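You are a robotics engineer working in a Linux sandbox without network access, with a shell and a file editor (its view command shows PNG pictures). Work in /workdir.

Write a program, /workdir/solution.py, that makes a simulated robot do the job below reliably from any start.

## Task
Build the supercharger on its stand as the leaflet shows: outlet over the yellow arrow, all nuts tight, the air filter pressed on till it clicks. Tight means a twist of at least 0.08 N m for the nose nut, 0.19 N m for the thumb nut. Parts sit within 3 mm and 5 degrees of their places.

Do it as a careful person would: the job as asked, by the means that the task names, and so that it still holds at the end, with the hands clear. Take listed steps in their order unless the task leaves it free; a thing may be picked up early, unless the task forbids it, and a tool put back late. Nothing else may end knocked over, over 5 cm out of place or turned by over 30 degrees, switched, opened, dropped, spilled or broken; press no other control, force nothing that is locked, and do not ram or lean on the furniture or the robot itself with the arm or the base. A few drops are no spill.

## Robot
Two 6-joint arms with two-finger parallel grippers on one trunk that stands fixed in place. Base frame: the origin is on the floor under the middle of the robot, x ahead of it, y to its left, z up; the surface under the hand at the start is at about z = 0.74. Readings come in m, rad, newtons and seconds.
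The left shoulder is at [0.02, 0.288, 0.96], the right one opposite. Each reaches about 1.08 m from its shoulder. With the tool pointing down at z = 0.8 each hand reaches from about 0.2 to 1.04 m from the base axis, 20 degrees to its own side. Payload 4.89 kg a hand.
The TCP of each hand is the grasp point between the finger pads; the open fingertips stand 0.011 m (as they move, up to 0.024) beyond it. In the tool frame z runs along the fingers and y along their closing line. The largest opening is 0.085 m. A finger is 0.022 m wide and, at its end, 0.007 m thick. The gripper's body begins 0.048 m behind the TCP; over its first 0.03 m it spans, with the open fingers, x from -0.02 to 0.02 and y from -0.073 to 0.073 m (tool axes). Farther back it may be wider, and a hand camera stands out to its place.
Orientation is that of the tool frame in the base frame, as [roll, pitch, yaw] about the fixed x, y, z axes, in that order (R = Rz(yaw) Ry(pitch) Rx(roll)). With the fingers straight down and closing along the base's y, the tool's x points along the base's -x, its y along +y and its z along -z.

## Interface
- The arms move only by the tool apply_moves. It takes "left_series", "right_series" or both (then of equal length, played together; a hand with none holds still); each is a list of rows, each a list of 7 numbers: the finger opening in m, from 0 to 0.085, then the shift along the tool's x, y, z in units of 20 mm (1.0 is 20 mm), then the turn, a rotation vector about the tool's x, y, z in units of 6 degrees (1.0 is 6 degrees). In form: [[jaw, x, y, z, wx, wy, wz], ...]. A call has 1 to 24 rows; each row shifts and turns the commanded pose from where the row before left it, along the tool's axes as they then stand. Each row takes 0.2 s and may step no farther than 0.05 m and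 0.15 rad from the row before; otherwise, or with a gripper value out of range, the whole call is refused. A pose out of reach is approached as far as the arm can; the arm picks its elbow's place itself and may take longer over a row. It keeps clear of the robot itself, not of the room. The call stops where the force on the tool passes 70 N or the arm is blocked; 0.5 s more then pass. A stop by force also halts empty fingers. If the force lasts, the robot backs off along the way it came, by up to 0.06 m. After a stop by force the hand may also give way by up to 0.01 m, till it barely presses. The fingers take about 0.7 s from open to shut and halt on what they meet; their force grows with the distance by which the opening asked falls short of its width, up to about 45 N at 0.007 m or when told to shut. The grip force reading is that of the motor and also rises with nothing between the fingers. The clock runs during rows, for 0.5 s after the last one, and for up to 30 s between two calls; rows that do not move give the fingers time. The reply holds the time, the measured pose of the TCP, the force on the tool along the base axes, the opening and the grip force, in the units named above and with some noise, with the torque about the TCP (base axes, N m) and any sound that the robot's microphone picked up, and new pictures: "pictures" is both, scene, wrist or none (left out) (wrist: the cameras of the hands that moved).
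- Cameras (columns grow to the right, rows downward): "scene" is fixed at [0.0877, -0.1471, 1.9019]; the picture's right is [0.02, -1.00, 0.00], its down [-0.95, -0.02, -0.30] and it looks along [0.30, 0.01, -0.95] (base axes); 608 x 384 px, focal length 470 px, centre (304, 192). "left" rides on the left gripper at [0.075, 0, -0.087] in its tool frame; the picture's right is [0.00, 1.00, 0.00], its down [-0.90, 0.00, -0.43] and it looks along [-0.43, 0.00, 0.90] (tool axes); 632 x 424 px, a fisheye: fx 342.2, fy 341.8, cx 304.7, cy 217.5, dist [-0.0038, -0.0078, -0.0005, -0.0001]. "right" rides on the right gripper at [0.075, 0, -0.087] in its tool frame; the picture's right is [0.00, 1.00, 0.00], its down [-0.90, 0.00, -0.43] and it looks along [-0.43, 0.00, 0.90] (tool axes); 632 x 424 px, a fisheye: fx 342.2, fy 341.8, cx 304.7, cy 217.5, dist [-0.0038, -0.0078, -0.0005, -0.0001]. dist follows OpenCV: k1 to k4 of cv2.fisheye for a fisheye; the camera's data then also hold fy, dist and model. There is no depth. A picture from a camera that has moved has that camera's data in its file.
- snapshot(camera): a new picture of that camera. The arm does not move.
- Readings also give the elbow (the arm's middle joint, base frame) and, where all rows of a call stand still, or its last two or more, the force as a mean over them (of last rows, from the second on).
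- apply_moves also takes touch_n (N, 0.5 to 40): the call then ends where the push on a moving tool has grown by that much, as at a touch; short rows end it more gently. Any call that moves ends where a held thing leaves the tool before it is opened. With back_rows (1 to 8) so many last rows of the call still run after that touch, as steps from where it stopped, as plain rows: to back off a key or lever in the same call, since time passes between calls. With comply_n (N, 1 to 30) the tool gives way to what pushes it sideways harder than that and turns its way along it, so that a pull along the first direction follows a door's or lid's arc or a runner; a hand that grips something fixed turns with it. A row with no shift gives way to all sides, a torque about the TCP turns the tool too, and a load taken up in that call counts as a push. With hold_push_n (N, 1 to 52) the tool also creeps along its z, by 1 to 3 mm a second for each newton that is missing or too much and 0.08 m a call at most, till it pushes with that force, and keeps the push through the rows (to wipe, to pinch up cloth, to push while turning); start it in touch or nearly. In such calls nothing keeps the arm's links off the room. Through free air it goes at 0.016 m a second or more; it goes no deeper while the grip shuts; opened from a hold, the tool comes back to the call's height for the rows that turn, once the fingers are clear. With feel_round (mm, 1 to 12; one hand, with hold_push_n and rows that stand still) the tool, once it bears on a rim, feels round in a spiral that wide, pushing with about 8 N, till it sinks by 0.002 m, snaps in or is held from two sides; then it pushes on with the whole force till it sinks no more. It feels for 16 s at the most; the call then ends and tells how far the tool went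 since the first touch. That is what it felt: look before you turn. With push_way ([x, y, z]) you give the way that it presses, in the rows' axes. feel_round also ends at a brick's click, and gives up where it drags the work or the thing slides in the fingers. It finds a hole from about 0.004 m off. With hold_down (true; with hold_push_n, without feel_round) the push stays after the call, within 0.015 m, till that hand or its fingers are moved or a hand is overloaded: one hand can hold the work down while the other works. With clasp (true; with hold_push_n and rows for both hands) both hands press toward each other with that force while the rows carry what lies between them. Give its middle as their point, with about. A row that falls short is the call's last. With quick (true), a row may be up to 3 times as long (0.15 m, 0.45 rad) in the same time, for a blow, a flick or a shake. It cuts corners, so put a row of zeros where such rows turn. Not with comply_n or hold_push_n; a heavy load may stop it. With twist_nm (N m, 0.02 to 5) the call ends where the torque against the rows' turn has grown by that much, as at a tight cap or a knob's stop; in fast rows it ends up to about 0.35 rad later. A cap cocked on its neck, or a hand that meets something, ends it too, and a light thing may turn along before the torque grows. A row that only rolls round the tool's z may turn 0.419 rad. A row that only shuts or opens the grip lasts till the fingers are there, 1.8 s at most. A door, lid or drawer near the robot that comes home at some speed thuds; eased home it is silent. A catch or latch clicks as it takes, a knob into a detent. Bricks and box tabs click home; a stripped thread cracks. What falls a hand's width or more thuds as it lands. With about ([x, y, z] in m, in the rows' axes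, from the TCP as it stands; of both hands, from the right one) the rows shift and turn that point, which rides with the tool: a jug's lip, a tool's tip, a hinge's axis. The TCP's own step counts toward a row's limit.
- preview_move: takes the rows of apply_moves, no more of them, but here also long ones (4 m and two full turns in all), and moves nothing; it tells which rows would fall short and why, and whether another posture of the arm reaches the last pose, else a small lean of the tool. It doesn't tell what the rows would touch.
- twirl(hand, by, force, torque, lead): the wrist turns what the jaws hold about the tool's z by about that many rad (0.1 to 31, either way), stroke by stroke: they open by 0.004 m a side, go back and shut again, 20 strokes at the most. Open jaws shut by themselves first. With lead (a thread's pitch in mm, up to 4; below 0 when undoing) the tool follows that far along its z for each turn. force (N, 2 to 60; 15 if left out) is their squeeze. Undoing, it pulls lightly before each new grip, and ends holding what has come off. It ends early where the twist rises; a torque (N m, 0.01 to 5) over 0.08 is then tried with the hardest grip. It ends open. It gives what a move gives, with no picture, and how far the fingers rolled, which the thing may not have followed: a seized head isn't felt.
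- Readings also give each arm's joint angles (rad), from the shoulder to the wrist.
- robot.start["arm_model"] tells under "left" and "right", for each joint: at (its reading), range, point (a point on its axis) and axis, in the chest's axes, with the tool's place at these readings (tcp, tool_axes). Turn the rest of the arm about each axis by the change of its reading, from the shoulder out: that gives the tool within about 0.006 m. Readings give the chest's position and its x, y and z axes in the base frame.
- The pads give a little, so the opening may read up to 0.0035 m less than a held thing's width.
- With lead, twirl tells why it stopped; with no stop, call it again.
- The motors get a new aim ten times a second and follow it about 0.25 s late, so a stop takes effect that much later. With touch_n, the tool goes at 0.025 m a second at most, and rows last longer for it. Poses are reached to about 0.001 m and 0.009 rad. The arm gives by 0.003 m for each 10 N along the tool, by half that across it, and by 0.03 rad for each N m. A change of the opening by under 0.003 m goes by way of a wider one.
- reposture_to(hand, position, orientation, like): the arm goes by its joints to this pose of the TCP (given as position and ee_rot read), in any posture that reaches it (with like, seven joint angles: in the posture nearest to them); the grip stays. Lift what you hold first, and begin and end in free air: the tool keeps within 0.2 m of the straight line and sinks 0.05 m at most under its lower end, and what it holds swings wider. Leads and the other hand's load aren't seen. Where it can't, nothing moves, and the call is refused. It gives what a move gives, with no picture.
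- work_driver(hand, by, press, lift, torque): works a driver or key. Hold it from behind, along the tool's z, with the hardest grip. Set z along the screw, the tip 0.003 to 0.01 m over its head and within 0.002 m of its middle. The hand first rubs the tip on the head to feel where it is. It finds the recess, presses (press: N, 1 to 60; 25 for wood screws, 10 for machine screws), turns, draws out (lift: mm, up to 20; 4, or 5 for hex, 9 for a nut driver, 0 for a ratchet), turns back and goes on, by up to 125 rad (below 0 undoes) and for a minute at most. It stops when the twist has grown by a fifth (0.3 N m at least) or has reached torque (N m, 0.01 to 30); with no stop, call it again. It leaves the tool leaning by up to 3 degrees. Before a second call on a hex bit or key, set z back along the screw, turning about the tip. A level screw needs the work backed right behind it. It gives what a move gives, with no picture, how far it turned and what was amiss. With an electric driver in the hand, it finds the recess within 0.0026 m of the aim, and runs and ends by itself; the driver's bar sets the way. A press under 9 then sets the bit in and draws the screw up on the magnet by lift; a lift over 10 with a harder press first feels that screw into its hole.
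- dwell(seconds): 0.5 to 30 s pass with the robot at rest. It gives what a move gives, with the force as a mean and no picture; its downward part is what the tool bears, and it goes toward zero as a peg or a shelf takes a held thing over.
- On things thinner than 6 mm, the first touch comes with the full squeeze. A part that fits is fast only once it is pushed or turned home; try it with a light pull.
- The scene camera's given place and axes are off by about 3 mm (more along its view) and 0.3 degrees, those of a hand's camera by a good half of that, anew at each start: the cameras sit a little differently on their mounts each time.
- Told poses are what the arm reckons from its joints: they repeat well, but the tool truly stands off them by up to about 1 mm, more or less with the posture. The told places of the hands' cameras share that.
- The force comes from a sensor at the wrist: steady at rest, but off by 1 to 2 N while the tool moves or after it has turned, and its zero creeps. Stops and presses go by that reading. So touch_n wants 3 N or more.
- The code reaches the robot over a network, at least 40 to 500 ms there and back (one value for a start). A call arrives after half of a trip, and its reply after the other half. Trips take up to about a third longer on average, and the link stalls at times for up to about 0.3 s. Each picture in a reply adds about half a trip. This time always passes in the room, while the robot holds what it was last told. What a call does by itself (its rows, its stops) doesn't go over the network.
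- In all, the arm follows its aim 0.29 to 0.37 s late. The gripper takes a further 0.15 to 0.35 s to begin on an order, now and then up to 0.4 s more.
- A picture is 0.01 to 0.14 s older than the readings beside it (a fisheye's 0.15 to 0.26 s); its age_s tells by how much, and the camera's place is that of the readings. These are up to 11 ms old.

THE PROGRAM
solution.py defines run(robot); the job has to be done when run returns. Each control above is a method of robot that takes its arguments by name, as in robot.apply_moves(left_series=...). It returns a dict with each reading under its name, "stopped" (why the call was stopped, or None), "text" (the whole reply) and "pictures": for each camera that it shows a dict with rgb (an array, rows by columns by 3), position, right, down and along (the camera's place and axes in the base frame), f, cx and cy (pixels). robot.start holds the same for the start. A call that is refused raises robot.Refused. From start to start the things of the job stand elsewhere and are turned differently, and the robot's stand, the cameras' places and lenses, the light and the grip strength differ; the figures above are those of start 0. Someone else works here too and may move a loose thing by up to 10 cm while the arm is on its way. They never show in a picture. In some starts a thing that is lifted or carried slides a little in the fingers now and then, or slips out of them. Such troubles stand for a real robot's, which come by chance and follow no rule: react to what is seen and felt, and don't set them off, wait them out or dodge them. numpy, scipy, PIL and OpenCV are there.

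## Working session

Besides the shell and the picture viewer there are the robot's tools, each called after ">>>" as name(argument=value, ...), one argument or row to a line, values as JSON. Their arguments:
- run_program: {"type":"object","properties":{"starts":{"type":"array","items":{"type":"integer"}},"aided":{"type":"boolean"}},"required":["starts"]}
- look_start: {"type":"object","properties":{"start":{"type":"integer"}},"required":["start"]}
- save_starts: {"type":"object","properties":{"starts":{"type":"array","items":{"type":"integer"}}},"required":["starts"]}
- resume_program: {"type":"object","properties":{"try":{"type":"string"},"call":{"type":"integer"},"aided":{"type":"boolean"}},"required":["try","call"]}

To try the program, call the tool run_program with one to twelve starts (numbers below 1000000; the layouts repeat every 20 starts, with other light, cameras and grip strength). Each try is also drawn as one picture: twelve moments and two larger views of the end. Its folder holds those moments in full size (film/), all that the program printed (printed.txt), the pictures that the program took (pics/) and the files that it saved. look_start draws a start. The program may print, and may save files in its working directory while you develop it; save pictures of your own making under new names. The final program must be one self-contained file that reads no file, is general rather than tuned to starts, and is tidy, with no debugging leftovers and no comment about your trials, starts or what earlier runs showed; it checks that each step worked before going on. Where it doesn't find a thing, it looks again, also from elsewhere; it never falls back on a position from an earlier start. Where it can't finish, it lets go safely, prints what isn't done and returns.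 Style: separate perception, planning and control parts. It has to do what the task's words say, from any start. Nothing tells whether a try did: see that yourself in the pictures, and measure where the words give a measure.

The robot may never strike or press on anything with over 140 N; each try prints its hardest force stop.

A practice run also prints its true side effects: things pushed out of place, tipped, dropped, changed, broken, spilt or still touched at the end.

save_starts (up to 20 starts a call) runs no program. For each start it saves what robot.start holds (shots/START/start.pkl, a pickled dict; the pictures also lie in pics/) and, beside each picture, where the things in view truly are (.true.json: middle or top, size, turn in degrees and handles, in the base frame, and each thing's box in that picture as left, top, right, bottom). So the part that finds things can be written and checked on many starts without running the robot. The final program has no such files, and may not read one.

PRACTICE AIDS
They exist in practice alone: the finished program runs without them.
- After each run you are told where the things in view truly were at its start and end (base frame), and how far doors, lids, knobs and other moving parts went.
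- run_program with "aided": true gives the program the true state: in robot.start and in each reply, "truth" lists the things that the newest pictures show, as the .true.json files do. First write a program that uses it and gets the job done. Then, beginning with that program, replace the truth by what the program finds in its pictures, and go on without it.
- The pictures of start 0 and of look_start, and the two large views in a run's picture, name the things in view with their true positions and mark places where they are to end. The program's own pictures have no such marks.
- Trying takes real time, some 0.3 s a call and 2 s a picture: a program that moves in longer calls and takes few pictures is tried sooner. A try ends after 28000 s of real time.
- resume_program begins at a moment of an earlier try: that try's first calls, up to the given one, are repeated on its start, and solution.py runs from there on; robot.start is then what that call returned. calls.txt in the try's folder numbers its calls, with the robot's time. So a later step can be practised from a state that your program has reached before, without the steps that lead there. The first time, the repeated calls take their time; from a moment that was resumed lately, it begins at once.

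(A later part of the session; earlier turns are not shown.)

>>> run_program(
  starts=[1,4,5,8],
  aided=true,
)

```text
start 1: the program ran to its end; ended at 1830 s after 993 calls; force stops 0; side effects: none; picture: runs/026_start1/film.png
truly, at the start (base frame, m): rotor middle [0.775, 0.115, 0.822], turned -90.0 degrees; stator middle [0.675, 0.079, 0.765], turned 13.0 degrees; cooling jacket middle [0.484, 0.242, 0.769], turned -103.0 degrees; long spacer middle [0.84, 0.302, 0.767], turned -176.0 degrees; long spacer middle [0.514, 0.337, 0.767], turned -57.0 degrees; long spacer middle [0.556, -0.122, 0.767], turned 26.0 degrees; long spacer middle [0.748, -0.082, 0.777], turned -62.0 degrees; back plate middle [0.66, 0.267, 0.749], turned -59.0 degrees; sealed bearing middle [0.872, 0.229, 0.746], turned -23.0 degrees; seal ring middle [0.481, 0.129, 0.748], turned -70.0 degrees; shaft collar middle [0.54, -0.04, 0.745], turned 140.0 degrees; compressor wheel middle [0.486, 0.04, 0.753], turned -96.0 degrees; volute middle [0.698, -0.379, 0.775], turned -92.0 degrees; outlet coupler middle [0.54, -0.21, 0.763], turned 90.0 degrees; nose nut middle [0.553, 0.029, 0.75], turned 19.0 degrees; thumb nut middle [0.502, -0.354, 0.748], turned -2.0 degrees
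truly, at the end (base frame, m): rotor middle [0.689, -0.055, 0.822], turned 44.0 degrees; stator middle [0.597, 0.193, 0.764], turned -91.0 degrees; cooling jacket middle [0.477, 0.283, 0.769], turned -112.0 degrees; long spacer middle [0.84, 0.302, 0.767], turned -176.0 degrees; long spacer middle [0.514, 0.337, 0.767], turned -57.0 degrees; long spacer middle [0.582, 0.141, 0.767], turned -120.0 degrees; long spacer middle [0.748, -0.082, 0.777], turned -62.0 degrees; back plate middle [0.683, 0.263, 0.749], turned -59.0 degrees; sealed bearing middle [0.882, 0.225, 0.746], turned -3.0 degrees; seal ring middle [0.511, 0.108, 0.748], turned -68.0 degrees; shaft collar middle [0.583, -0.041, 0.745], turned 117.0 degrees; compressor wheel middle [0.486, 0.034, 0.753], turned -93.0 degrees; volute middle [0.738, -0.371, 0.775], turned -77.0 degrees; outlet coupler middle [0.542, -0.203, 0.773], turned 92.0 degrees; nose nut middle [0.642, 0.083, 0.75], turned -26.0 degrees; thumb nut middle [0.502, -0.354, 0.748], turned -2.0 degrees
201 nose nut: the fingers did not get hold of it
211 nose nut: it is no longer where it was
226 nose nut: the fingers did not get hold of it
236 nose nut: it is no longer where it was
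250 nose nut: the fingers did not get hold of it
260 nose nut: it is no longer where it was
422 rotor: it fell off
430 rotor: it is no longer where it was
463 rotor: it is no longer where it was
470 rotor: it is no longer where it was
475 rotor: the right hand did not get through
480 rotor: the right hand did not get through
485 rotor: the right hand did not get through
617 air filter: it is no longer where it was
695 stator: the left hand did not get through
720 stator: the left hand did not get through
745 stator: the left hand did not get through
769 stator: the left hand did not get through
794 stator: the left hand did not get through
819 stator: the left hand did not get through

start 4: the program ran to its end; ended at 1812 s after 1039 calls; force stops 0; side effects: none; picture: runs/026_start4/film.png
truly, at the start (base frame, m): rotor middle [0.675, 0.115, 0.822], turned -90.0 degrees; stator middle [0.525, 0.074, 0.765], turned -42.0 degrees; cooling jacket middle [0.407, 0.134, 0.769], turned -169.0 degrees; long spacer middle [0.792, 0.157, 0.767], turned -52.0 degrees; long spacer middle [0.786, 0.234, 0.767], turned -179.0 degrees; long spacer middle [0.776, 0.311, 0.767], turned -141.0 degrees; long spacer middle [0.651, 0.323, 0.767], turned 109.0 degrees; back plate middle [0.501, 0.284, 0.749], turned -106.0 degrees; sealed bearing middle [0.358, 0.274, 0.746], turned 114.0 degrees; seal ring middle [0.371, 0.028, 0.748], turned -92.0 degrees; shaft collar middle [0.843, 0.174, 0.745], turned 76.0 degrees; compressor wheel middle [0.405, -0.085, 0.753], turned -34.0 degrees; volute middle [0.632, -0.389, 0.775], turned -155.0 degrees; outlet coupler middle [0.44, -0.21, 0.763], turned 90.0 degrees; nose nut middle [0.48, -0.312, 0.75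], turned 126.0 degrees; thumb nut middle [0.428, -0.305, 0.748], turned -116.0 degrees
truly, at the end (base frame, m): rotor middle [0.577, 0.107, 0.752], turned -108.0 degrees; stator middle [0.74, -0.179, 0.765], turned -107.0 degrees; cooling jacket middle [0.545, 0.167, 0.769], turned 34.0 degrees; long spacer middle [0.776, -0.254, 0.746], turned -84.0 degrees; long spacer middle [0.786, 0.234, 0.767], turned -179.0 degrees; long spacer middle [0.776, 0.311, 0.767], turned -141.0 degrees; long spacer middle [0.671, 0.345, 0.746], turned 137.0 degrees; back plate middle [0.508, 0.288, 0.749], turned -106.0 degrees; sealed bearing middle [0.365, 0.314, 0.746], turned 102.0 degrees; seal ring middle [0.415, 0.069, 0.748], turned -79.0 degrees; shaft collar middle [0.765, 0.187, 0.745], turned 53.0 degrees; compressor wheel middle [0.485, 0.007, 0.76], turned -55.0 degrees; volute middle [0.646, -0.41, 0.775], turned -169.0 degrees; outlet coupler middle [0.44, -0.21, 0.769], turned 108.0 degrees; nose nut middle [0.515, -0.312, 0.75], turned 136.0 degrees; thumb nut middle [0.574, 0.136, 0.75], turned -2.0 degrees
100 thumb nut: it slipped in the fingers
155 thumb nut: the left hand did not get through
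179 thumb nut: the left hand did not get through
198 thumb nut: it slipped in the fingers
255 rotor: there is no way to take it to its place
262 rotor: there is no way to take it to its place
269 rotor: there is no way to take it to its place
276 rotor: there is no way to take it to its place
305 rotor: it is no longer where it was
328 rotor: there is no way to take it to its place
335 rotor: there is no way to take it to its place
342 rotor: there is no way to take it to its place
365 rotor: there is no way to take it to its place
372 rotor: there is no way to take it to its place
442 bearing: it slipped in the fingers
452 shaft collar: it is no longer where it was
567 thumb nut: the right hand did not get through
609 thumb nut: the fingers met something on the way in
620 thumb nut: the fingers met something on the way in
631 thumb nut: it is no longer where it was
643 thumb nut: the fingers met something on the way in

start 5: the program ran to its end; ended at 1432 s after 1040 calls; force stops 0; side effects: none; picture: runs/026_start5/film.png
truly, at the start (base frame, m): rotor middle [0.675, 0.215, 0.822], turned -90.0 degrees; stator middle [0.527, 0.191, 0.765], turned -77.0 degrees; cooling jacket middle [0.421, 0.203, 0.769], turned 122.0 degrees; long spacer middle [0.582, 0.281, 0.767], turned 105.0 degrees; long spacer middle [0.739, 0.106, 0.767], turned 35.0 degrees; long spacer middle [0.597, 0.245, 0.767], turned 107.0 degrees; long spacer middle [0.63, 0.0, 0.777], turned 51.0 degrees; back plate middle [0.558, 0.435, 0.749], turned -107.0 degrees; sealed bearing middle [0.512, 0.272, 0.746], turned -105.0 degrees; seal ring middle [0.406, 0.011, 0.748], turned -14.0 degrees; shaft collar middle [0.379, 0.279, 0.745], turned -99.0 degrees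; compressor wheel middle [0.376, -0.079, 0.753], turned 93.0 degrees; volute middle [0.596, -0.309, 0.775], turned 44.0 degrees; outlet coupler middle [0.44, -0.11, 0.763], turned 90.0 degrees; nose nut middle [0.739, -0.077, 0.75], turned -133.0 degrees; thumb nut middle [0.608, -0.086, 0.748], turned 180.0 degrees
truly, at the end (base frame, m): rotor middle [0.588, 0.048, 0.822], turned -53.0 degrees; stator middle [0.575, 0.175, 0.765], turned -74.0 degrees; cooling jacket middle [0.459, 0.187, 0.769], turned 118.0 degrees; long spacer middle [0.582, 0.283, 0.767], turned 105.0 degrees; long spacer middle [0.78, 0.057, 0.746], turned 8.0 degrees; long spacer middle [0.588, 0.271, 0.767], turned 129.0 degrees; long spacer middle [0.708, 0.001, 0.746], turned -170.0 degrees; back plate middle [0.572, 0.442, 0.749], turned -107.0 degrees; sealed bearing middle [0.525, 0.256, 0.746], turned -105.0 degrees; seal ring middle [0.397, 0.009, 0.748], turned -9.0 degrees; shaft collar middle [0.438, 0.315, 0.745], turned 13.0 degrees; compressor wheel middle [0.414, -0.066, 0.757], turned -167.0 degrees; volute middle [0.605, -0.313, 0.775], turned 40.0 degrees; outlet coupler middle [0.72, -0.121, 0.761], turned -2.0 degrees; nose nut middle [0.725, 0.01, 0.75], turned -146.0 degrees; thumb nut middle [0.631, 0.011, 0.76], turned 132.0 degrees
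125 nose nut: the fingers did not get hold of it
160 rotor: there is too little room for the fingers
218 rotor: it fell off
220 rotor: there is no way to take it to its place
284 rotor: it fell off
292 rotor: it is no longer where it was
297 rotor: the right hand did not get through
304 rotor: the right hand did not get through
310 rotor: the right hand did not get through
333 rotor: there is no way to take it to its place
369 spacer: it is no longer where it was
387 spacer: it slipped in the fingers
634 air filter: it is no longer where it was
680 thumb nut: it is no longer where it was
728 thumb nut: it is no longer where it was
756 thumb nut: there is no way to take it to its place
786 thumb nut: it is no longer where it was

start 8: the program ran to its end; ended at 1808 s after 911 calls; force stops 0; side effects: sc nut3 on the floor; picture: runs/026_start8/film.png
truly, at the start (base frame, m): rotor middle [0.625, 0.165, 0.822], turned -90.0 degrees; stator middle [0.542, 0.127, 0.765], turned 3.0 degrees; cooling jacket middle [0.701, 0.281, 0.769], turned 29.0 degrees; long spacer middle [0.541, 0.178, 0.767], turned -165.0 degrees; long spacer middle [0.479, 0.039, 0.777], turned -126.0 degrees; long spacer middle [0.336, 0.353, 0.767], turned 17.0 degrees; long spacer middle [0.455, 0.118, 0.767], turned 144.0 degrees; back plate middle [0.458, 0.332, 0.749], turned 173.0 degrees; sealed bearing middle [0.331, 0.261, 0.746], turned 11.0 degrees; seal ring middle [0.378, 0.186, 0.748], turned 127.0 degrees; shaft collar middle [0.384, 0.076, 0.745], turned -56.0 degrees; compressor wheel middle [0.37, -0.039, 0.753], turned -108.0 degrees; volute middle [0.55, -0.319, 0.775], turned -89.0 degrees; outlet coupler middle [0.39, -0.16, 0.763], turned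 90.0 degrees; nose nut middle [0.467, -0.14, 0.75], turned -71.0 degrees; thumb nut middle [0.361, -0.287, 0.748], turned -89.0 degrees
truly, at the end (base frame, m): rotor middle [0.55, 0.173, 0.752], turned 52.0 degrees; stator middle [0.55, 0.125, 0.765], turned 0.0 degrees; cooling jacket middle [0.702, 0.279, 0.769], turned 33.0 degrees; long spacer middle [0.508, 0.176, 0.746], turned -117.0 degrees; long spacer middle [0.479, 0.039, 0.777], turned -126.0 degrees; long spacer middle [0.336, 0.353, 0.767], turned 17.0 degrees; long spacer middle [0.455, 0.118, 0.767], turned 144.0 degrees; back plate middle [0.458, 0.332, 0.749], turned 173.0 degrees; sealed bearing middle [0.332, 0.263, 0.746], turned 10.0 degrees; seal ring middle [0.406, 0.177, 0.748], turned 132.0 degrees; shaft collar middle [0.402, -0.126, 0.749], turned -102.0 degrees; compressor wheel middle [0.388, -0.054, 0.753], turned -113.0 degrees; volute middle [0.593, -0.299, 0.775], turned -72.0 degrees; nose nut middle [0.498, -0.133, 0.75], turned -48.0 degrees; thumb nut middle [0.709, 0.088, 0.748], turned 5.0 degrees; thumb nut middle [0.343, -0.216, 0.748], turned -54.0 degrees
161 rotor: the fingers did not get hold of it
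171 rotor: there is too little room for the fingers
173 rotor: there is no way to take it to its place
188 rotor: there is too little room for the fingers
190 rotor: there is no way to take it to its place
217 rotor: it is no longer where it was
222 rotor: the right hand did not get through
279 rotor: the fingers did not get hold of it
315 rotor: the fingers did not get hold of it
350 rotor: the fingers did not get hold of it
366 spacer: the fingers did not get hold of it
438 shaft collar: there is no way to take it to its place
461 shaft collar: there is no way to take it to its place
482 shaft collar: the fingers did not get hold of it
492 shaft collar: there is too little room for the fingers
494 shaft collar: there is no way to take it to its place
513 shaft collar: the fingers did not get hold of it
589 thumb nut: it is no longer where it was
622 thumb nut: there is too little room for the fingers
624 thumb nut: there is no way to take it to its place
651 thumb nut: it is no longer where it was
678 thumb nut: it is no longer where it was
713 thumb nut: the fingers met something on the way in
835 cooling jacket: it slipped in the fingers
881 back plate: it slipped in the fingers
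```

```bash
cd /workdir; ls; wc -l src/*.py
```

```text
__pycache__
dev
main.py
mk.sh
pics
runs
shots
solution.py
src
start0
tmp
  306 src/00_head.py
  135 src/10_kit.py
  262 src/20_see.py
  236 src/30_bench.py
  365 src/40_plan.py
  195 src/50_control.py
  417 src/60_job.py
 1916 total
```

```bash
cd /workdir; ls runs | tail -20; for s in 1 4 5 8; do echo "=== $s"; grep '^##' runs/026_start$s/trace.txt | cut -c1-220; done
```

```text
022_start7
023_start11
023_start3
024_start11
025_start1
025_start13
025_start17
025_start19
025_start23
025_start31
025_start35
025_start36
025_start4
025_start5
025_start8
025_start9
026_start1
026_start4
026_start5
026_start8
=== 1
## DROP thumb nut h 86 tilt 20 from [ 472.  -123.9  748.5] call 57
## has thumb nut [504.8 -87.9 748.5] axis z -1 merit 0.75 true [ 502. -354.  748.] tilt 0 call 62
## has thumb nut [600.5 139.2 752.5] axis z -0 merit 1.00 true [ 502. -354.  748.] tilt 0 call 85
## has thumb nut [ 840.5 -280.8  752.5] axis z -0 merit 1.00 true [ 502. -354.  748.] tilt 0 call 110
## has thumb nut [600.5 139.2 752.5] axis z -0 merit 1.00 true [ 502. -354.  748.] tilt 0 call 133
## has thumb nut [ 840.5 -280.8  748.5] axis z 1 merit 1.00 true [ 502. -354.  748.] tilt 0 call 156
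## RESULT thumb nut ok [ 502. -354.  748.] tilt 0 call 161
## DROP nose nut h 98 tilt 34 from [554.1  30.  750. ] call 180
## has nose nut [643.5  84.7 750. ] axis z 1 merit 0.68 true [643.  85. 750.] tilt 0 call 185
## has nose nut [642.7  84.3 750. ] axis z 1 merit 0.68 true [643.  84. 750.] tilt 0 call 203
## has nose nut [642.7  84.3 750. ] axis z 1 merit 0.68 true [643.  84. 750.] tilt 0 call 213
## has nose nut [642.1  83.9 750. ] axis z 1 merit 0.68 true [643.  84. 750.] tilt 0 call 228
## has nose nut [642.1  83.9 750. ] axis z 1 merit 0.68 true [643.  84. 750.] tilt 0 call 238
## has nose nut [642.9  83.1 750. ] axis z 1 merit 0.68 true [643.  83. 750.] tilt 0 call 252
## RESULT nose nut FAILED  call 262
## DROP rotor h 65 tilt 14 from [774.6 114.1 822. ] call 282
## RESULT rotor FAILED
## DROP spacer h 149 tilt 22 from [ 556.7 -122.2  767.5] call 505
## has spacer [ 511.6 -121.4  747. ] axis z 0 merit 0.77 true [ 511. -121.  746.] tilt 90 call 509
## has spacer [580.5 139.2 767.5] axis z -1 merit 1.00 true [582. 141. 767.] tilt 0 call 533
## RESULT spacer ok [582. 141. 767.] tilt 0 call 540
## DROP bearing h 114 tilt 21 from [872.  227.6 746. ] call 556
## has bearing [882. 224. 746.] axis z 1 merit 0.26 true [882. 225. 746.] tilt 0 call 577
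## RESULT bearing ok [882. 225. 746.] tilt 0 call 584
## DROP shaft collar h 73 tilt 22 from [540.3 -40.5 745. ] call 601
## has shaft collar [583.7 -42.6 745. ] axis z 1 merit 0.66 true [583. -41. 745.] tilt 0 call 606
## RESULT shaft collar ok [583. -41. 745.] tilt 0 call 611
## PICK FAILED air filter it is no longer where it was
## DROP thumb nut h 80 tilt 12 from [ 551.2 -352.4  748.5] call 636
## has thumb nut [ 608.7 -394.2  748.5] axis z 1 merit 0.88 true [ 502. -354.  748.] tilt 0 call 641
## RESULT thumb nut ok [ 502. -354.  748.] tilt 0 call 646
## DROP stator h 137 tilt 32 from [674.9  79.1 765. ] call 667
## has stator [594.8 200.2 764. ] axis z 0 merit 0.31 true [596. 200. 764.] tilt 90 call 672
## has stator [596.5 199.  764. ] axis z 0 merit 0.31 true [594. 195. 764.] tilt 90 call 697
## has stator [594.5 194.2 764. ] axis z 0 merit 0.31 true [602. 194. 764.] tilt 90 call 722
## has stator [602.  192.8 764. ] axis z 0 merit 0.31 true [601. 193. 764.] tilt 90 call 747
## has stator [600.7 192.4 764. ] axis z 0 merit 0.31 true [599. 193. 764.] tilt 90 call 771
## has stator [599.  192.9 764. ] axis z 0 merit 0.31 true [597. 194. 764.] tilt 90 call 796
## RESULT stator FAILED  call 821
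## DROP outlet coupler h 74 tilt 32 from [ 540.6 -210.   763.5] call 840
## has outlet coupler [ 540.3 -204.5  763.5] axis z 0 merit 0.32 true [ 542. -203.  773.] tilt 143 call 845
## RESULT outlet coupler ok [ 542. -203.  773.] tilt 143 call 850
## DROP seal ring h 81 tilt 34 from [481.3 128.4 748. ] call 869
## has seal ring [510.6 107.9 748. ] axis z 1 merit 0.79 true [511. 108. 748.] tilt 0 call 874
## RESULT seal ring ok [511. 108. 748.] tilt 0 call 879
## DROP cooling jacket h 118 tilt 30 from [484.  241.7 769. ] call 897
## has cooling jacket [476.2 283.1 769. ] axis z 1 merit 0.68 true [477. 283. 769.] tilt 0 call 902
## RESULT cooling jacket ok [477. 283. 769.] tilt 0 call 907
## DROP compressor wheel h 59 tilt 12 from [485.3  37.1 753. ] call 924
## has compressor wheel [486.   33.5 753. ] axis z 1 merit 0.80 true [486.  34. 753.] tilt 0 call 929
## RESULT compressor wheel ok [486.  34. 753.] tilt 0 call 934
## DROP back plate h 99 tilt 26 from [661.  268.2 749. ] call 953
## has back plate [682.7 263.  749. ] axis z 1 merit 0.63 true [683. 263. 749.] tilt 0 call 958
## RESULT back plate ok [683. 263. 749.] tilt 0 call 963
## DROP volute h 75 tilt 18 from [ 699.9 -363.   775. ] call 983
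## has volute [ 734.8 -356.   775. ] axis z 1 merit 0.72 true [ 738. -371.  775.] tilt 0 call 988
## RESULT volute ok [ 738. -371.  775.] tilt 0 call 993
=== 4
## DROP thumb nut h 50 tilt 28 from [ 428.  -305.4  748.5] call 56
## has thumb nut [ 427.2 -289.   752.5] axis z 0 merit 0.74 true [ 427. -289.  753.] tilt 90 call 61
## has thumb nut [ 720.7 -219.8  752.5] axis z 0 merit 1.00 true [ 719. -220.  753.] tilt 90 call 86
## has thumb nut [ 711.3 -174.1  752.5] axis z 0 merit 0.72 true [ 716. -174.  753.] tilt 90 call 107
## has thumb nut [580.7 160.2 752.5] axis z 0 merit 1.00 true [584. 163. 752.] tilt 90 call 130
## has thumb nut [580.6 161.2 752.5] axis z 0 merit 1.00 true [582. 162. 752.] tilt 90 call 157
## has thumb nut [579.2 160.4 752.5] axis z 0 merit 1.00 true [583. 162. 752.] tilt 90 call 181
## RESULT thumb nut FAILED  call 200
## DROP nose nut h 77 tilt 17 from [ 480.5 -311.8  750. ] call 219
## has nose nut [ 515.2 -312.9  750. ] axis z 1 merit 0.84 true [ 515. -312.  750.] tilt 0 call 224
## RESULT nose nut ok [ 515. -312.  750.] tilt 0 call 229
## DROP rotor h 138 tilt 11 from [675.4 115.6 822. ] call 250
## RESULT rotor FAILED
## DROP spacer h 149 tilt 27 from [793.1 158.1 767.5] call 392
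## has spacer [784.7 109.8 747. ] axis z 0 merit 0.75 true [785. 109. 746.] tilt 90 call 396
## has spacer [ 720.7 -219.8  767.5] axis z 1 merit 1.00 true [ 720. -223.  767.] tilt 180 call 419
## RESULT spacer ok [ 720. -223.  767.] tilt 180 call 426
## PICK FAILED bearing it slipped in the fingers
## PICK FAILED shaft collar it is no longer where it was
## DROP air filter h 126 tilt 30 from [ 605.8 -226.   767.5] call 476
## has air filter [ 739.5 -150.4  770. ] axis z 0 merit 0.34 true None call 481
## has air filter [ 640.7 -219.8  767.5] axis z 1 merit 1.00 true None call 508
## RESULT air filter ok None call 513
## DROP thumb nut h 78 tilt 26 from [ 452.4 -364.9  748.5] call 531
## has thumb nut [ 413.8 -367.2  748.5] axis z -1 merit 0.81 true [571. 126. 748.] tilt 0 call 536
## has thumb nut [ 415.7 -367.7  748.5] axis z -1 merit 0.81 true [571. 126. 748.] tilt 0 call 569
## has thumb nut [680.7 140.2 752.5] axis z -0 merit 1.00 true [571. 126. 748.] tilt 0 call 596
## has thumb nut [697.2 149.5 752.5] axis z -0 merit 1.00 true [571. 126. 748.] tilt 0 call 611
## has thumb nut [696.1 148.9 752.5] axis z -0 merit 1.00 true [571. 126. 748.] tilt 0 call 622
## has thumb nut [696.1 148.9 752.5] axis z -0 merit 1.00 true [571. 126. 748.] tilt 0 call 633
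## RESULT thumb nut FAILED  call 645
## DROP stator h 124 tilt 35 from [525.2  74.3 765. ] call 664
## has stator [590.4 357.6 764. ] axis z 0 merit 0.37 true [590. 357. 764.] tilt 90 call 685
## has stator [ 740.7 -179.8  765. ] axis z 1 merit 1.00 true [ 740. -179.  765.] tilt 180 call 713
## RESULT stator ok [ 740. -179.  765.] tilt 180 call 720
## DROP outlet coupler h 123 tilt 34 from [ 440.7 -210.1  763.5] call 738
## has outlet coupler [ 547.6 -167.7  760.5] axis z 0 merit 0.69 true [ 548. -167.  761.] tilt 90 call 743
## has outlet coupler [ 440.7 -199.8  760.5] axis z 0 merit 1.00 true [ 440. -210.  769.] tilt 90 call 769
## RESULT outlet coupler ok [ 440. -210.  769.] tilt 90 call 774
## DROP seal ring h 76 tilt 31 from [369.9  29.9 748. ] call 791
## has seal ring [419.   76.2 748. ] axis z 1 merit 0.87 true [419.  77. 748.] tilt 0 call 796
## RESULT seal ring ok [419.  77. 748.] tilt 0 call 803
## DROP cooling jacket h 109 tilt 24 from [407.3 133.9 769. ] call 822
## has cooling jacket [542.  167.8 769. ] axis z 1 merit 0.64 true [545. 167. 769.] tilt 180 call 827
## RESULT cooling jacket ok [545. 167. 769.] tilt 180 call 832
## DROP compressor wheel h 135 tilt 19 from [405.1 -84.9 753. ] call 852
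## not found compressor wheel [485.   7. 760.] tilt 156
## not found compressor wheel [485.   7. 760.] tilt 156
## not found compressor wheel [485.   7. 760.] tilt 156
## not found compressor wheel [485.   7. 760.] tilt 156
## not found compressor wheel [485.   7. 760.] tilt 156
## not found compressor wheel [485.   7. 760.] tilt 156
## RESULT compressor wheel FAILED  call 978
## DROP back plate h 75 tilt 13 from [501.6 285.3 749. ] call 997
## has back plate [507.1 288.7 749. ] axis z 1 merit 0.65 true [508. 288. 749.] tilt 0 call 1002
## RESULT back plate ok [508. 288. 749.] tilt 0 call 1007
## DROP volute h 84 tilt 15 from [ 645.7 -382.1  775. ] call 1029
## has volute [ 660.2 -406.7  775. ] axis z 1 merit 0.64 true [ 646. -410.  775.] tilt 0 call 1034
## RESULT volute ok [ 646. -410.  775.] tilt 0 call 1039
=== 5
## DROP thumb nut h 96 tilt 31 from [ 515.1 -152.2  748.5] call 57
## has thumb nut [ 532.6 -146.8  748.5] axis z -1 merit 0.77 true [608. -86. 748.] tilt 0 call 62
## has thumb nut [ 719.  -181.2  752.5] axis z -0 merit 1.00 true [608. -86. 748.] tilt 0 call 85
## has thumb nut [ 519.  -181.2  748.5] axis z 1 merit 1.00 true [608. -86. 748.] tilt 0 call 107
## RESULT thumb nut ok [608. -86. 748.] tilt 0 call 112
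## PICK FAILED nose nut the fingers did not get hold of it
## DROP rotor h 78 tilt 29 from [674.4 213.6 822. ] call 147
## RESULT rotor FAILED
## DROP spacer h 67 tilt 21 from [738.2 104.9 767.5] call 354
## has spacer [660.1 -11.6 757. ] axis z 0 merit 0.88 true [661.  -9. 756.] tilt 90 call 359
## has spacer [660.1 -11.6 757. ] axis z 0 merit 0.88 true [661.  -9. 756.] tilt 90 call 371
## has spacer [483.2 674.2 767.5] axis z 1 merit 0.57 true [582. 283. 767.] tilt 0 call 410
## RESULT spacer ok [582. 283. 767.] tilt 0 call 415
## DROP bearing h 70 tilt 30 from [512.3 271.3 746. ] call 431
## has bearing [525.9 256.7 746. ] axis z 1 merit 0.20 true [525. 256. 746.] tilt 0 call 452
## RESULT bearing ok [525. 256. 746.] tilt 0 call 459
## DROP shaft collar h 141 tilt 15 from [378.8 277.9 745. ] call 476
## has shaft collar [386.5 274.3 748.5] axis z 0 merit 0.63 true [388. 274. 749.] tilt 90 call 481
## has shaft collar [ 719.  -121.2  748.5] axis z 0 merit 1.00 true [ 723. -115.  748.] tilt 90 call 588
## has shaft collar [439.  318.8 745. ] axis z -1 merit 1.00 true [438. 315. 745.] tilt 180 call 621
## RESULT shaft collar ok [438. 315. 745.] tilt 180 call 628
## PICK FAILED air filter it is no longer where it was
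## DROP thumb nut h 135 tilt 27 from [ 590.1 -104.5  748.5] call 655
## has thumb nut [537.3 677.5 752.5] axis z 0 merit 0.29 true [631.  11. 760.] tilt 34 call 676
## not found thumb nut [631.  11. 760.] tilt 34
## has thumb nut [333.8 661.2 752.5] axis z 0 merit 0.26 true [631.  11. 760.] tilt 34 call 724
## not found thumb nut [631.  11. 760.] tilt 34
## has thumb nut [643.3  10.8 762.5] axis z 0 merit 0.27 true [631.  11. 760.] tilt 34 call 756
## has thumb nut [ 333.3 -261.4  752.5] axis z 0 merit 0.33 true [631.  11. 760.] tilt 34 call 763
## RESULT thumb nut FAILED  call 788
## DROP stator h 135 tilt 22 from [525.7 190.4 765. ] call 807
## has stator [573.6 173.6 765. ] axis z 1 merit 0.34 true [575. 175. 765.] tilt 0 call 828
## RESULT stator ok [575. 175. 765.] tilt 0 call 835
## DROP outlet coupler h 69 tilt 16 from [ 440.  -110.8  763.5] call 857
## has outlet coupler [475.3 -16.8 760.5] axis z 0 merit 0.62 true [477. -17. 761.] tilt 90 call 862
## has outlet coupler [ 719.  -121.2  760.5] axis z 0 merit 1.00 true [ 720. -121.  761.] tilt 90 call 885
## RESULT outlet coupler ok [ 720. -121.  761.] tilt 90 call 890
## DROP seal ring h 86 tilt 23 from [404.1  12.5 748. ] call 907
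## has seal ring [395.    9.1 748. ] axis z 1 merit 0.55 true [397.   9. 748.] tilt 0 call 912
## RESULT seal ring ok [397.   9. 748.] tilt 0 call 917
## DROP cooling jacket h 117 tilt 26 from [421.3 201.6 769. ] call 939
## has cooling jacket [458.5 186.7 769. ] axis z 1 merit 0.56 true [459. 187. 769.] tilt 0 call 944
## RESULT cooling jacket ok [459. 187. 769.] tilt 0 call 949
## DROP compressor wheel h 54 tilt 35 from [375.5 -79.2 753. ] call 971
## has compressor wheel [414.5 -67.9 753. ] axis z 1 merit 0.34 true [414. -66. 757.] tilt 9 call 976
## RESULT compressor wheel ok [414. -66. 757.] tilt 9 call 981
## DROP back plate h 54 tilt 21 from [558.3 433.5 749. ] call 1000
## has back plate [569.3 440.9 749. ] axis z 1 merit 0.57 true [572. 442. 749.] tilt 0 call 1005
## RESULT back plate ok [572. 442. 749.] tilt 0 call 1010
## DROP volute h 81 tilt 10 from [ 584.1 -320.2  775. ] call 1030
## has volute [ 591.  -324.4  775. ] axis z 1 merit 0.44 true [ 605. -313.  775.] tilt 0 call 1035
## RESULT volute ok [ 605. -313.  775.] tilt 0 call 1040
=== 8
## DROP thumb nut h 132 tilt 13 from [ 362.  -286.3  748.5] call 56
## has thumb nut [ 387.5 -291.8  752.5] axis z 0 merit 0.76 true [ 387. -293.  753.] tilt 90 call 61
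## has thumb nut [710.6  90.  748.5] axis z 1 merit 1.00 true [709.  88. 748.] tilt 0 call 83
## RESULT thumb nut ok [709.  88. 748.] tilt 0 call 90
## DROP nose nut h 132 tilt 24 from [ 468.4 -140.3  750. ] call 111
## has nose nut [ 498.7 -132.8  750. ] axis z 1 merit 0.80 true [ 498. -133.  750.] tilt 0 call 116
## RESULT nose nut ok [ 498. -133.  750.] tilt 0 call 121
## DROP rotor h 54 tilt 29 from [625.5 165.1 822. ] call 143
## RESULT rotor FAILED
## PICK FAILED spacer the fingers did not get hold of it
## DROP bearing h 81 tilt 15 from [331.3 260.8 746. ] call 388
## has bearing [332.9 263.8 746. ] axis z 1 merit 0.52 true [332. 263. 746.] tilt 0 call 393
## RESULT bearing ok [332. 263. 746.] tilt 0 call 398
## DROP shaft collar h 142 tilt 11 from [384.8  75.8 745. ] call 417
## has shaft collar [ 400.5 -128.1  748.5] axis z 0 merit 0.55 true [ 401. -128.  748.] tilt 90 call 438
## has shaft collar [582.3 129.8 748.5] axis z 0 merit 0.16 true [ 401. -128.  748.] tilt 90 call 461
## has shaft collar [ 404.  -132.2  745. ] axis z 1 merit 0.79 true [ 401. -128.  748.] tilt 90 call 468
## has shaft collar [ 400.6 -127.6  745. ] axis z 1 merit 0.79 true [ 400. -128.  748.] tilt 90 call 484
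## has shaft collar [ 396.8 -132.2  745. ] axis z 1 merit 0.79 true [ 400. -128.  748.] tilt 90 call 494
## has shaft collar [ 403.7 -131.3  745. ] axis z 1 merit 0.57 true [ 400. -128.  748.] tilt 90 call 501
## RESULT shaft collar FAILED  call 515
## DROP air filter h 137 tilt 32 from [ 626.8 -139.9  767.5] call 534
## has air filter [ 657.  -129.8  767.5] axis z 1 merit 0.43 true None call 539
## RESULT air filter ok None call 544
## DROP thumb nut h 119 tilt 11 from [ 420.9 -398.1  748.5] call 561
## has thumb nut [489.6 631.3 752.5] axis z 0 merit 0.22 true [709.  88. 748.] tilt 0 call 582
## has thumb nut [586.2 136.8 752.5] axis z 0 merit 0.26 true [709.  88. 748.] tilt 0 call 612
## has thumb nut [584.4 134.4 752.5] axis z 0 merit 0.26 true [709.  88. 748.] tilt 0 call 624
## has thumb nut [ 274.1 -220.7  752.5] axis z 0 merit 0.32 true [709.  88. 748.] tilt 0 call 647
## has thumb nut [489.8 631.  752.5] axis z 0 merit 0.25 true [709.  88. 748.] tilt 0 call 674
## has thumb nut [583.  134.7 752.5] axis z 0 merit 0.21 true [709.  88. 748.] tilt 0 call 701
## RESULT thumb nut FAILED  call 715
## DROP stator h 86 tilt 18 from [541.7 127.2 765. ] call 735
## has stator [550.2 124.9 765. ] axis z 1 merit 0.30 true [550. 125. 765.] tilt 0 call 740
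## RESULT stator ok [550. 125. 765.] tilt 0 call 745
## DROP outlet coupler h 130 tilt 13 from [ 391.6 -159.7  763.5] call 764
## has outlet coupler [ 953.9 -474.6  760.5] axis z 0 merit 0.28 true [  85. -147.   69.] tilt 0 call 785
## RESULT outlet coupler ok [  85. -147.   69.] tilt 0 call 793
## DROP seal ring h 97 tilt 27 from [378.7 185.6 748. ] call 812
## has seal ring [406.3 177.  748. ] axis z 1 merit 0.87 true [406. 177. 748.] tilt 0 call 817
## RESULT seal ring ok [406. 177. 748.] tilt 0 call 822
## PICK FAILED cooling jacket it slipped in the fingers
## DROP compressor wheel h 108 tilt 17 from [370.2 -38.9 753. ] call 853
## has compressor wheel [388.3 -54.3 753. ] axis z 1 merit 0.72 true [388. -54. 753.] tilt 0 call 858
## RESULT compressor wheel ok [388. -54. 753.] tilt 0 call 865
## PICK FAILED back plate it slipped in the fingers
## DROP volute h 90 tilt 20 from [ 550.3 -302.9  775. ] call 901
## has volute [ 588.5 -283.4  775. ] axis z 1 merit 0.57 true [ 593. -299.  775.] tilt 0 call 906
## RESULT volute ok [ 593. -299.  775.] tilt 0 call 911
```

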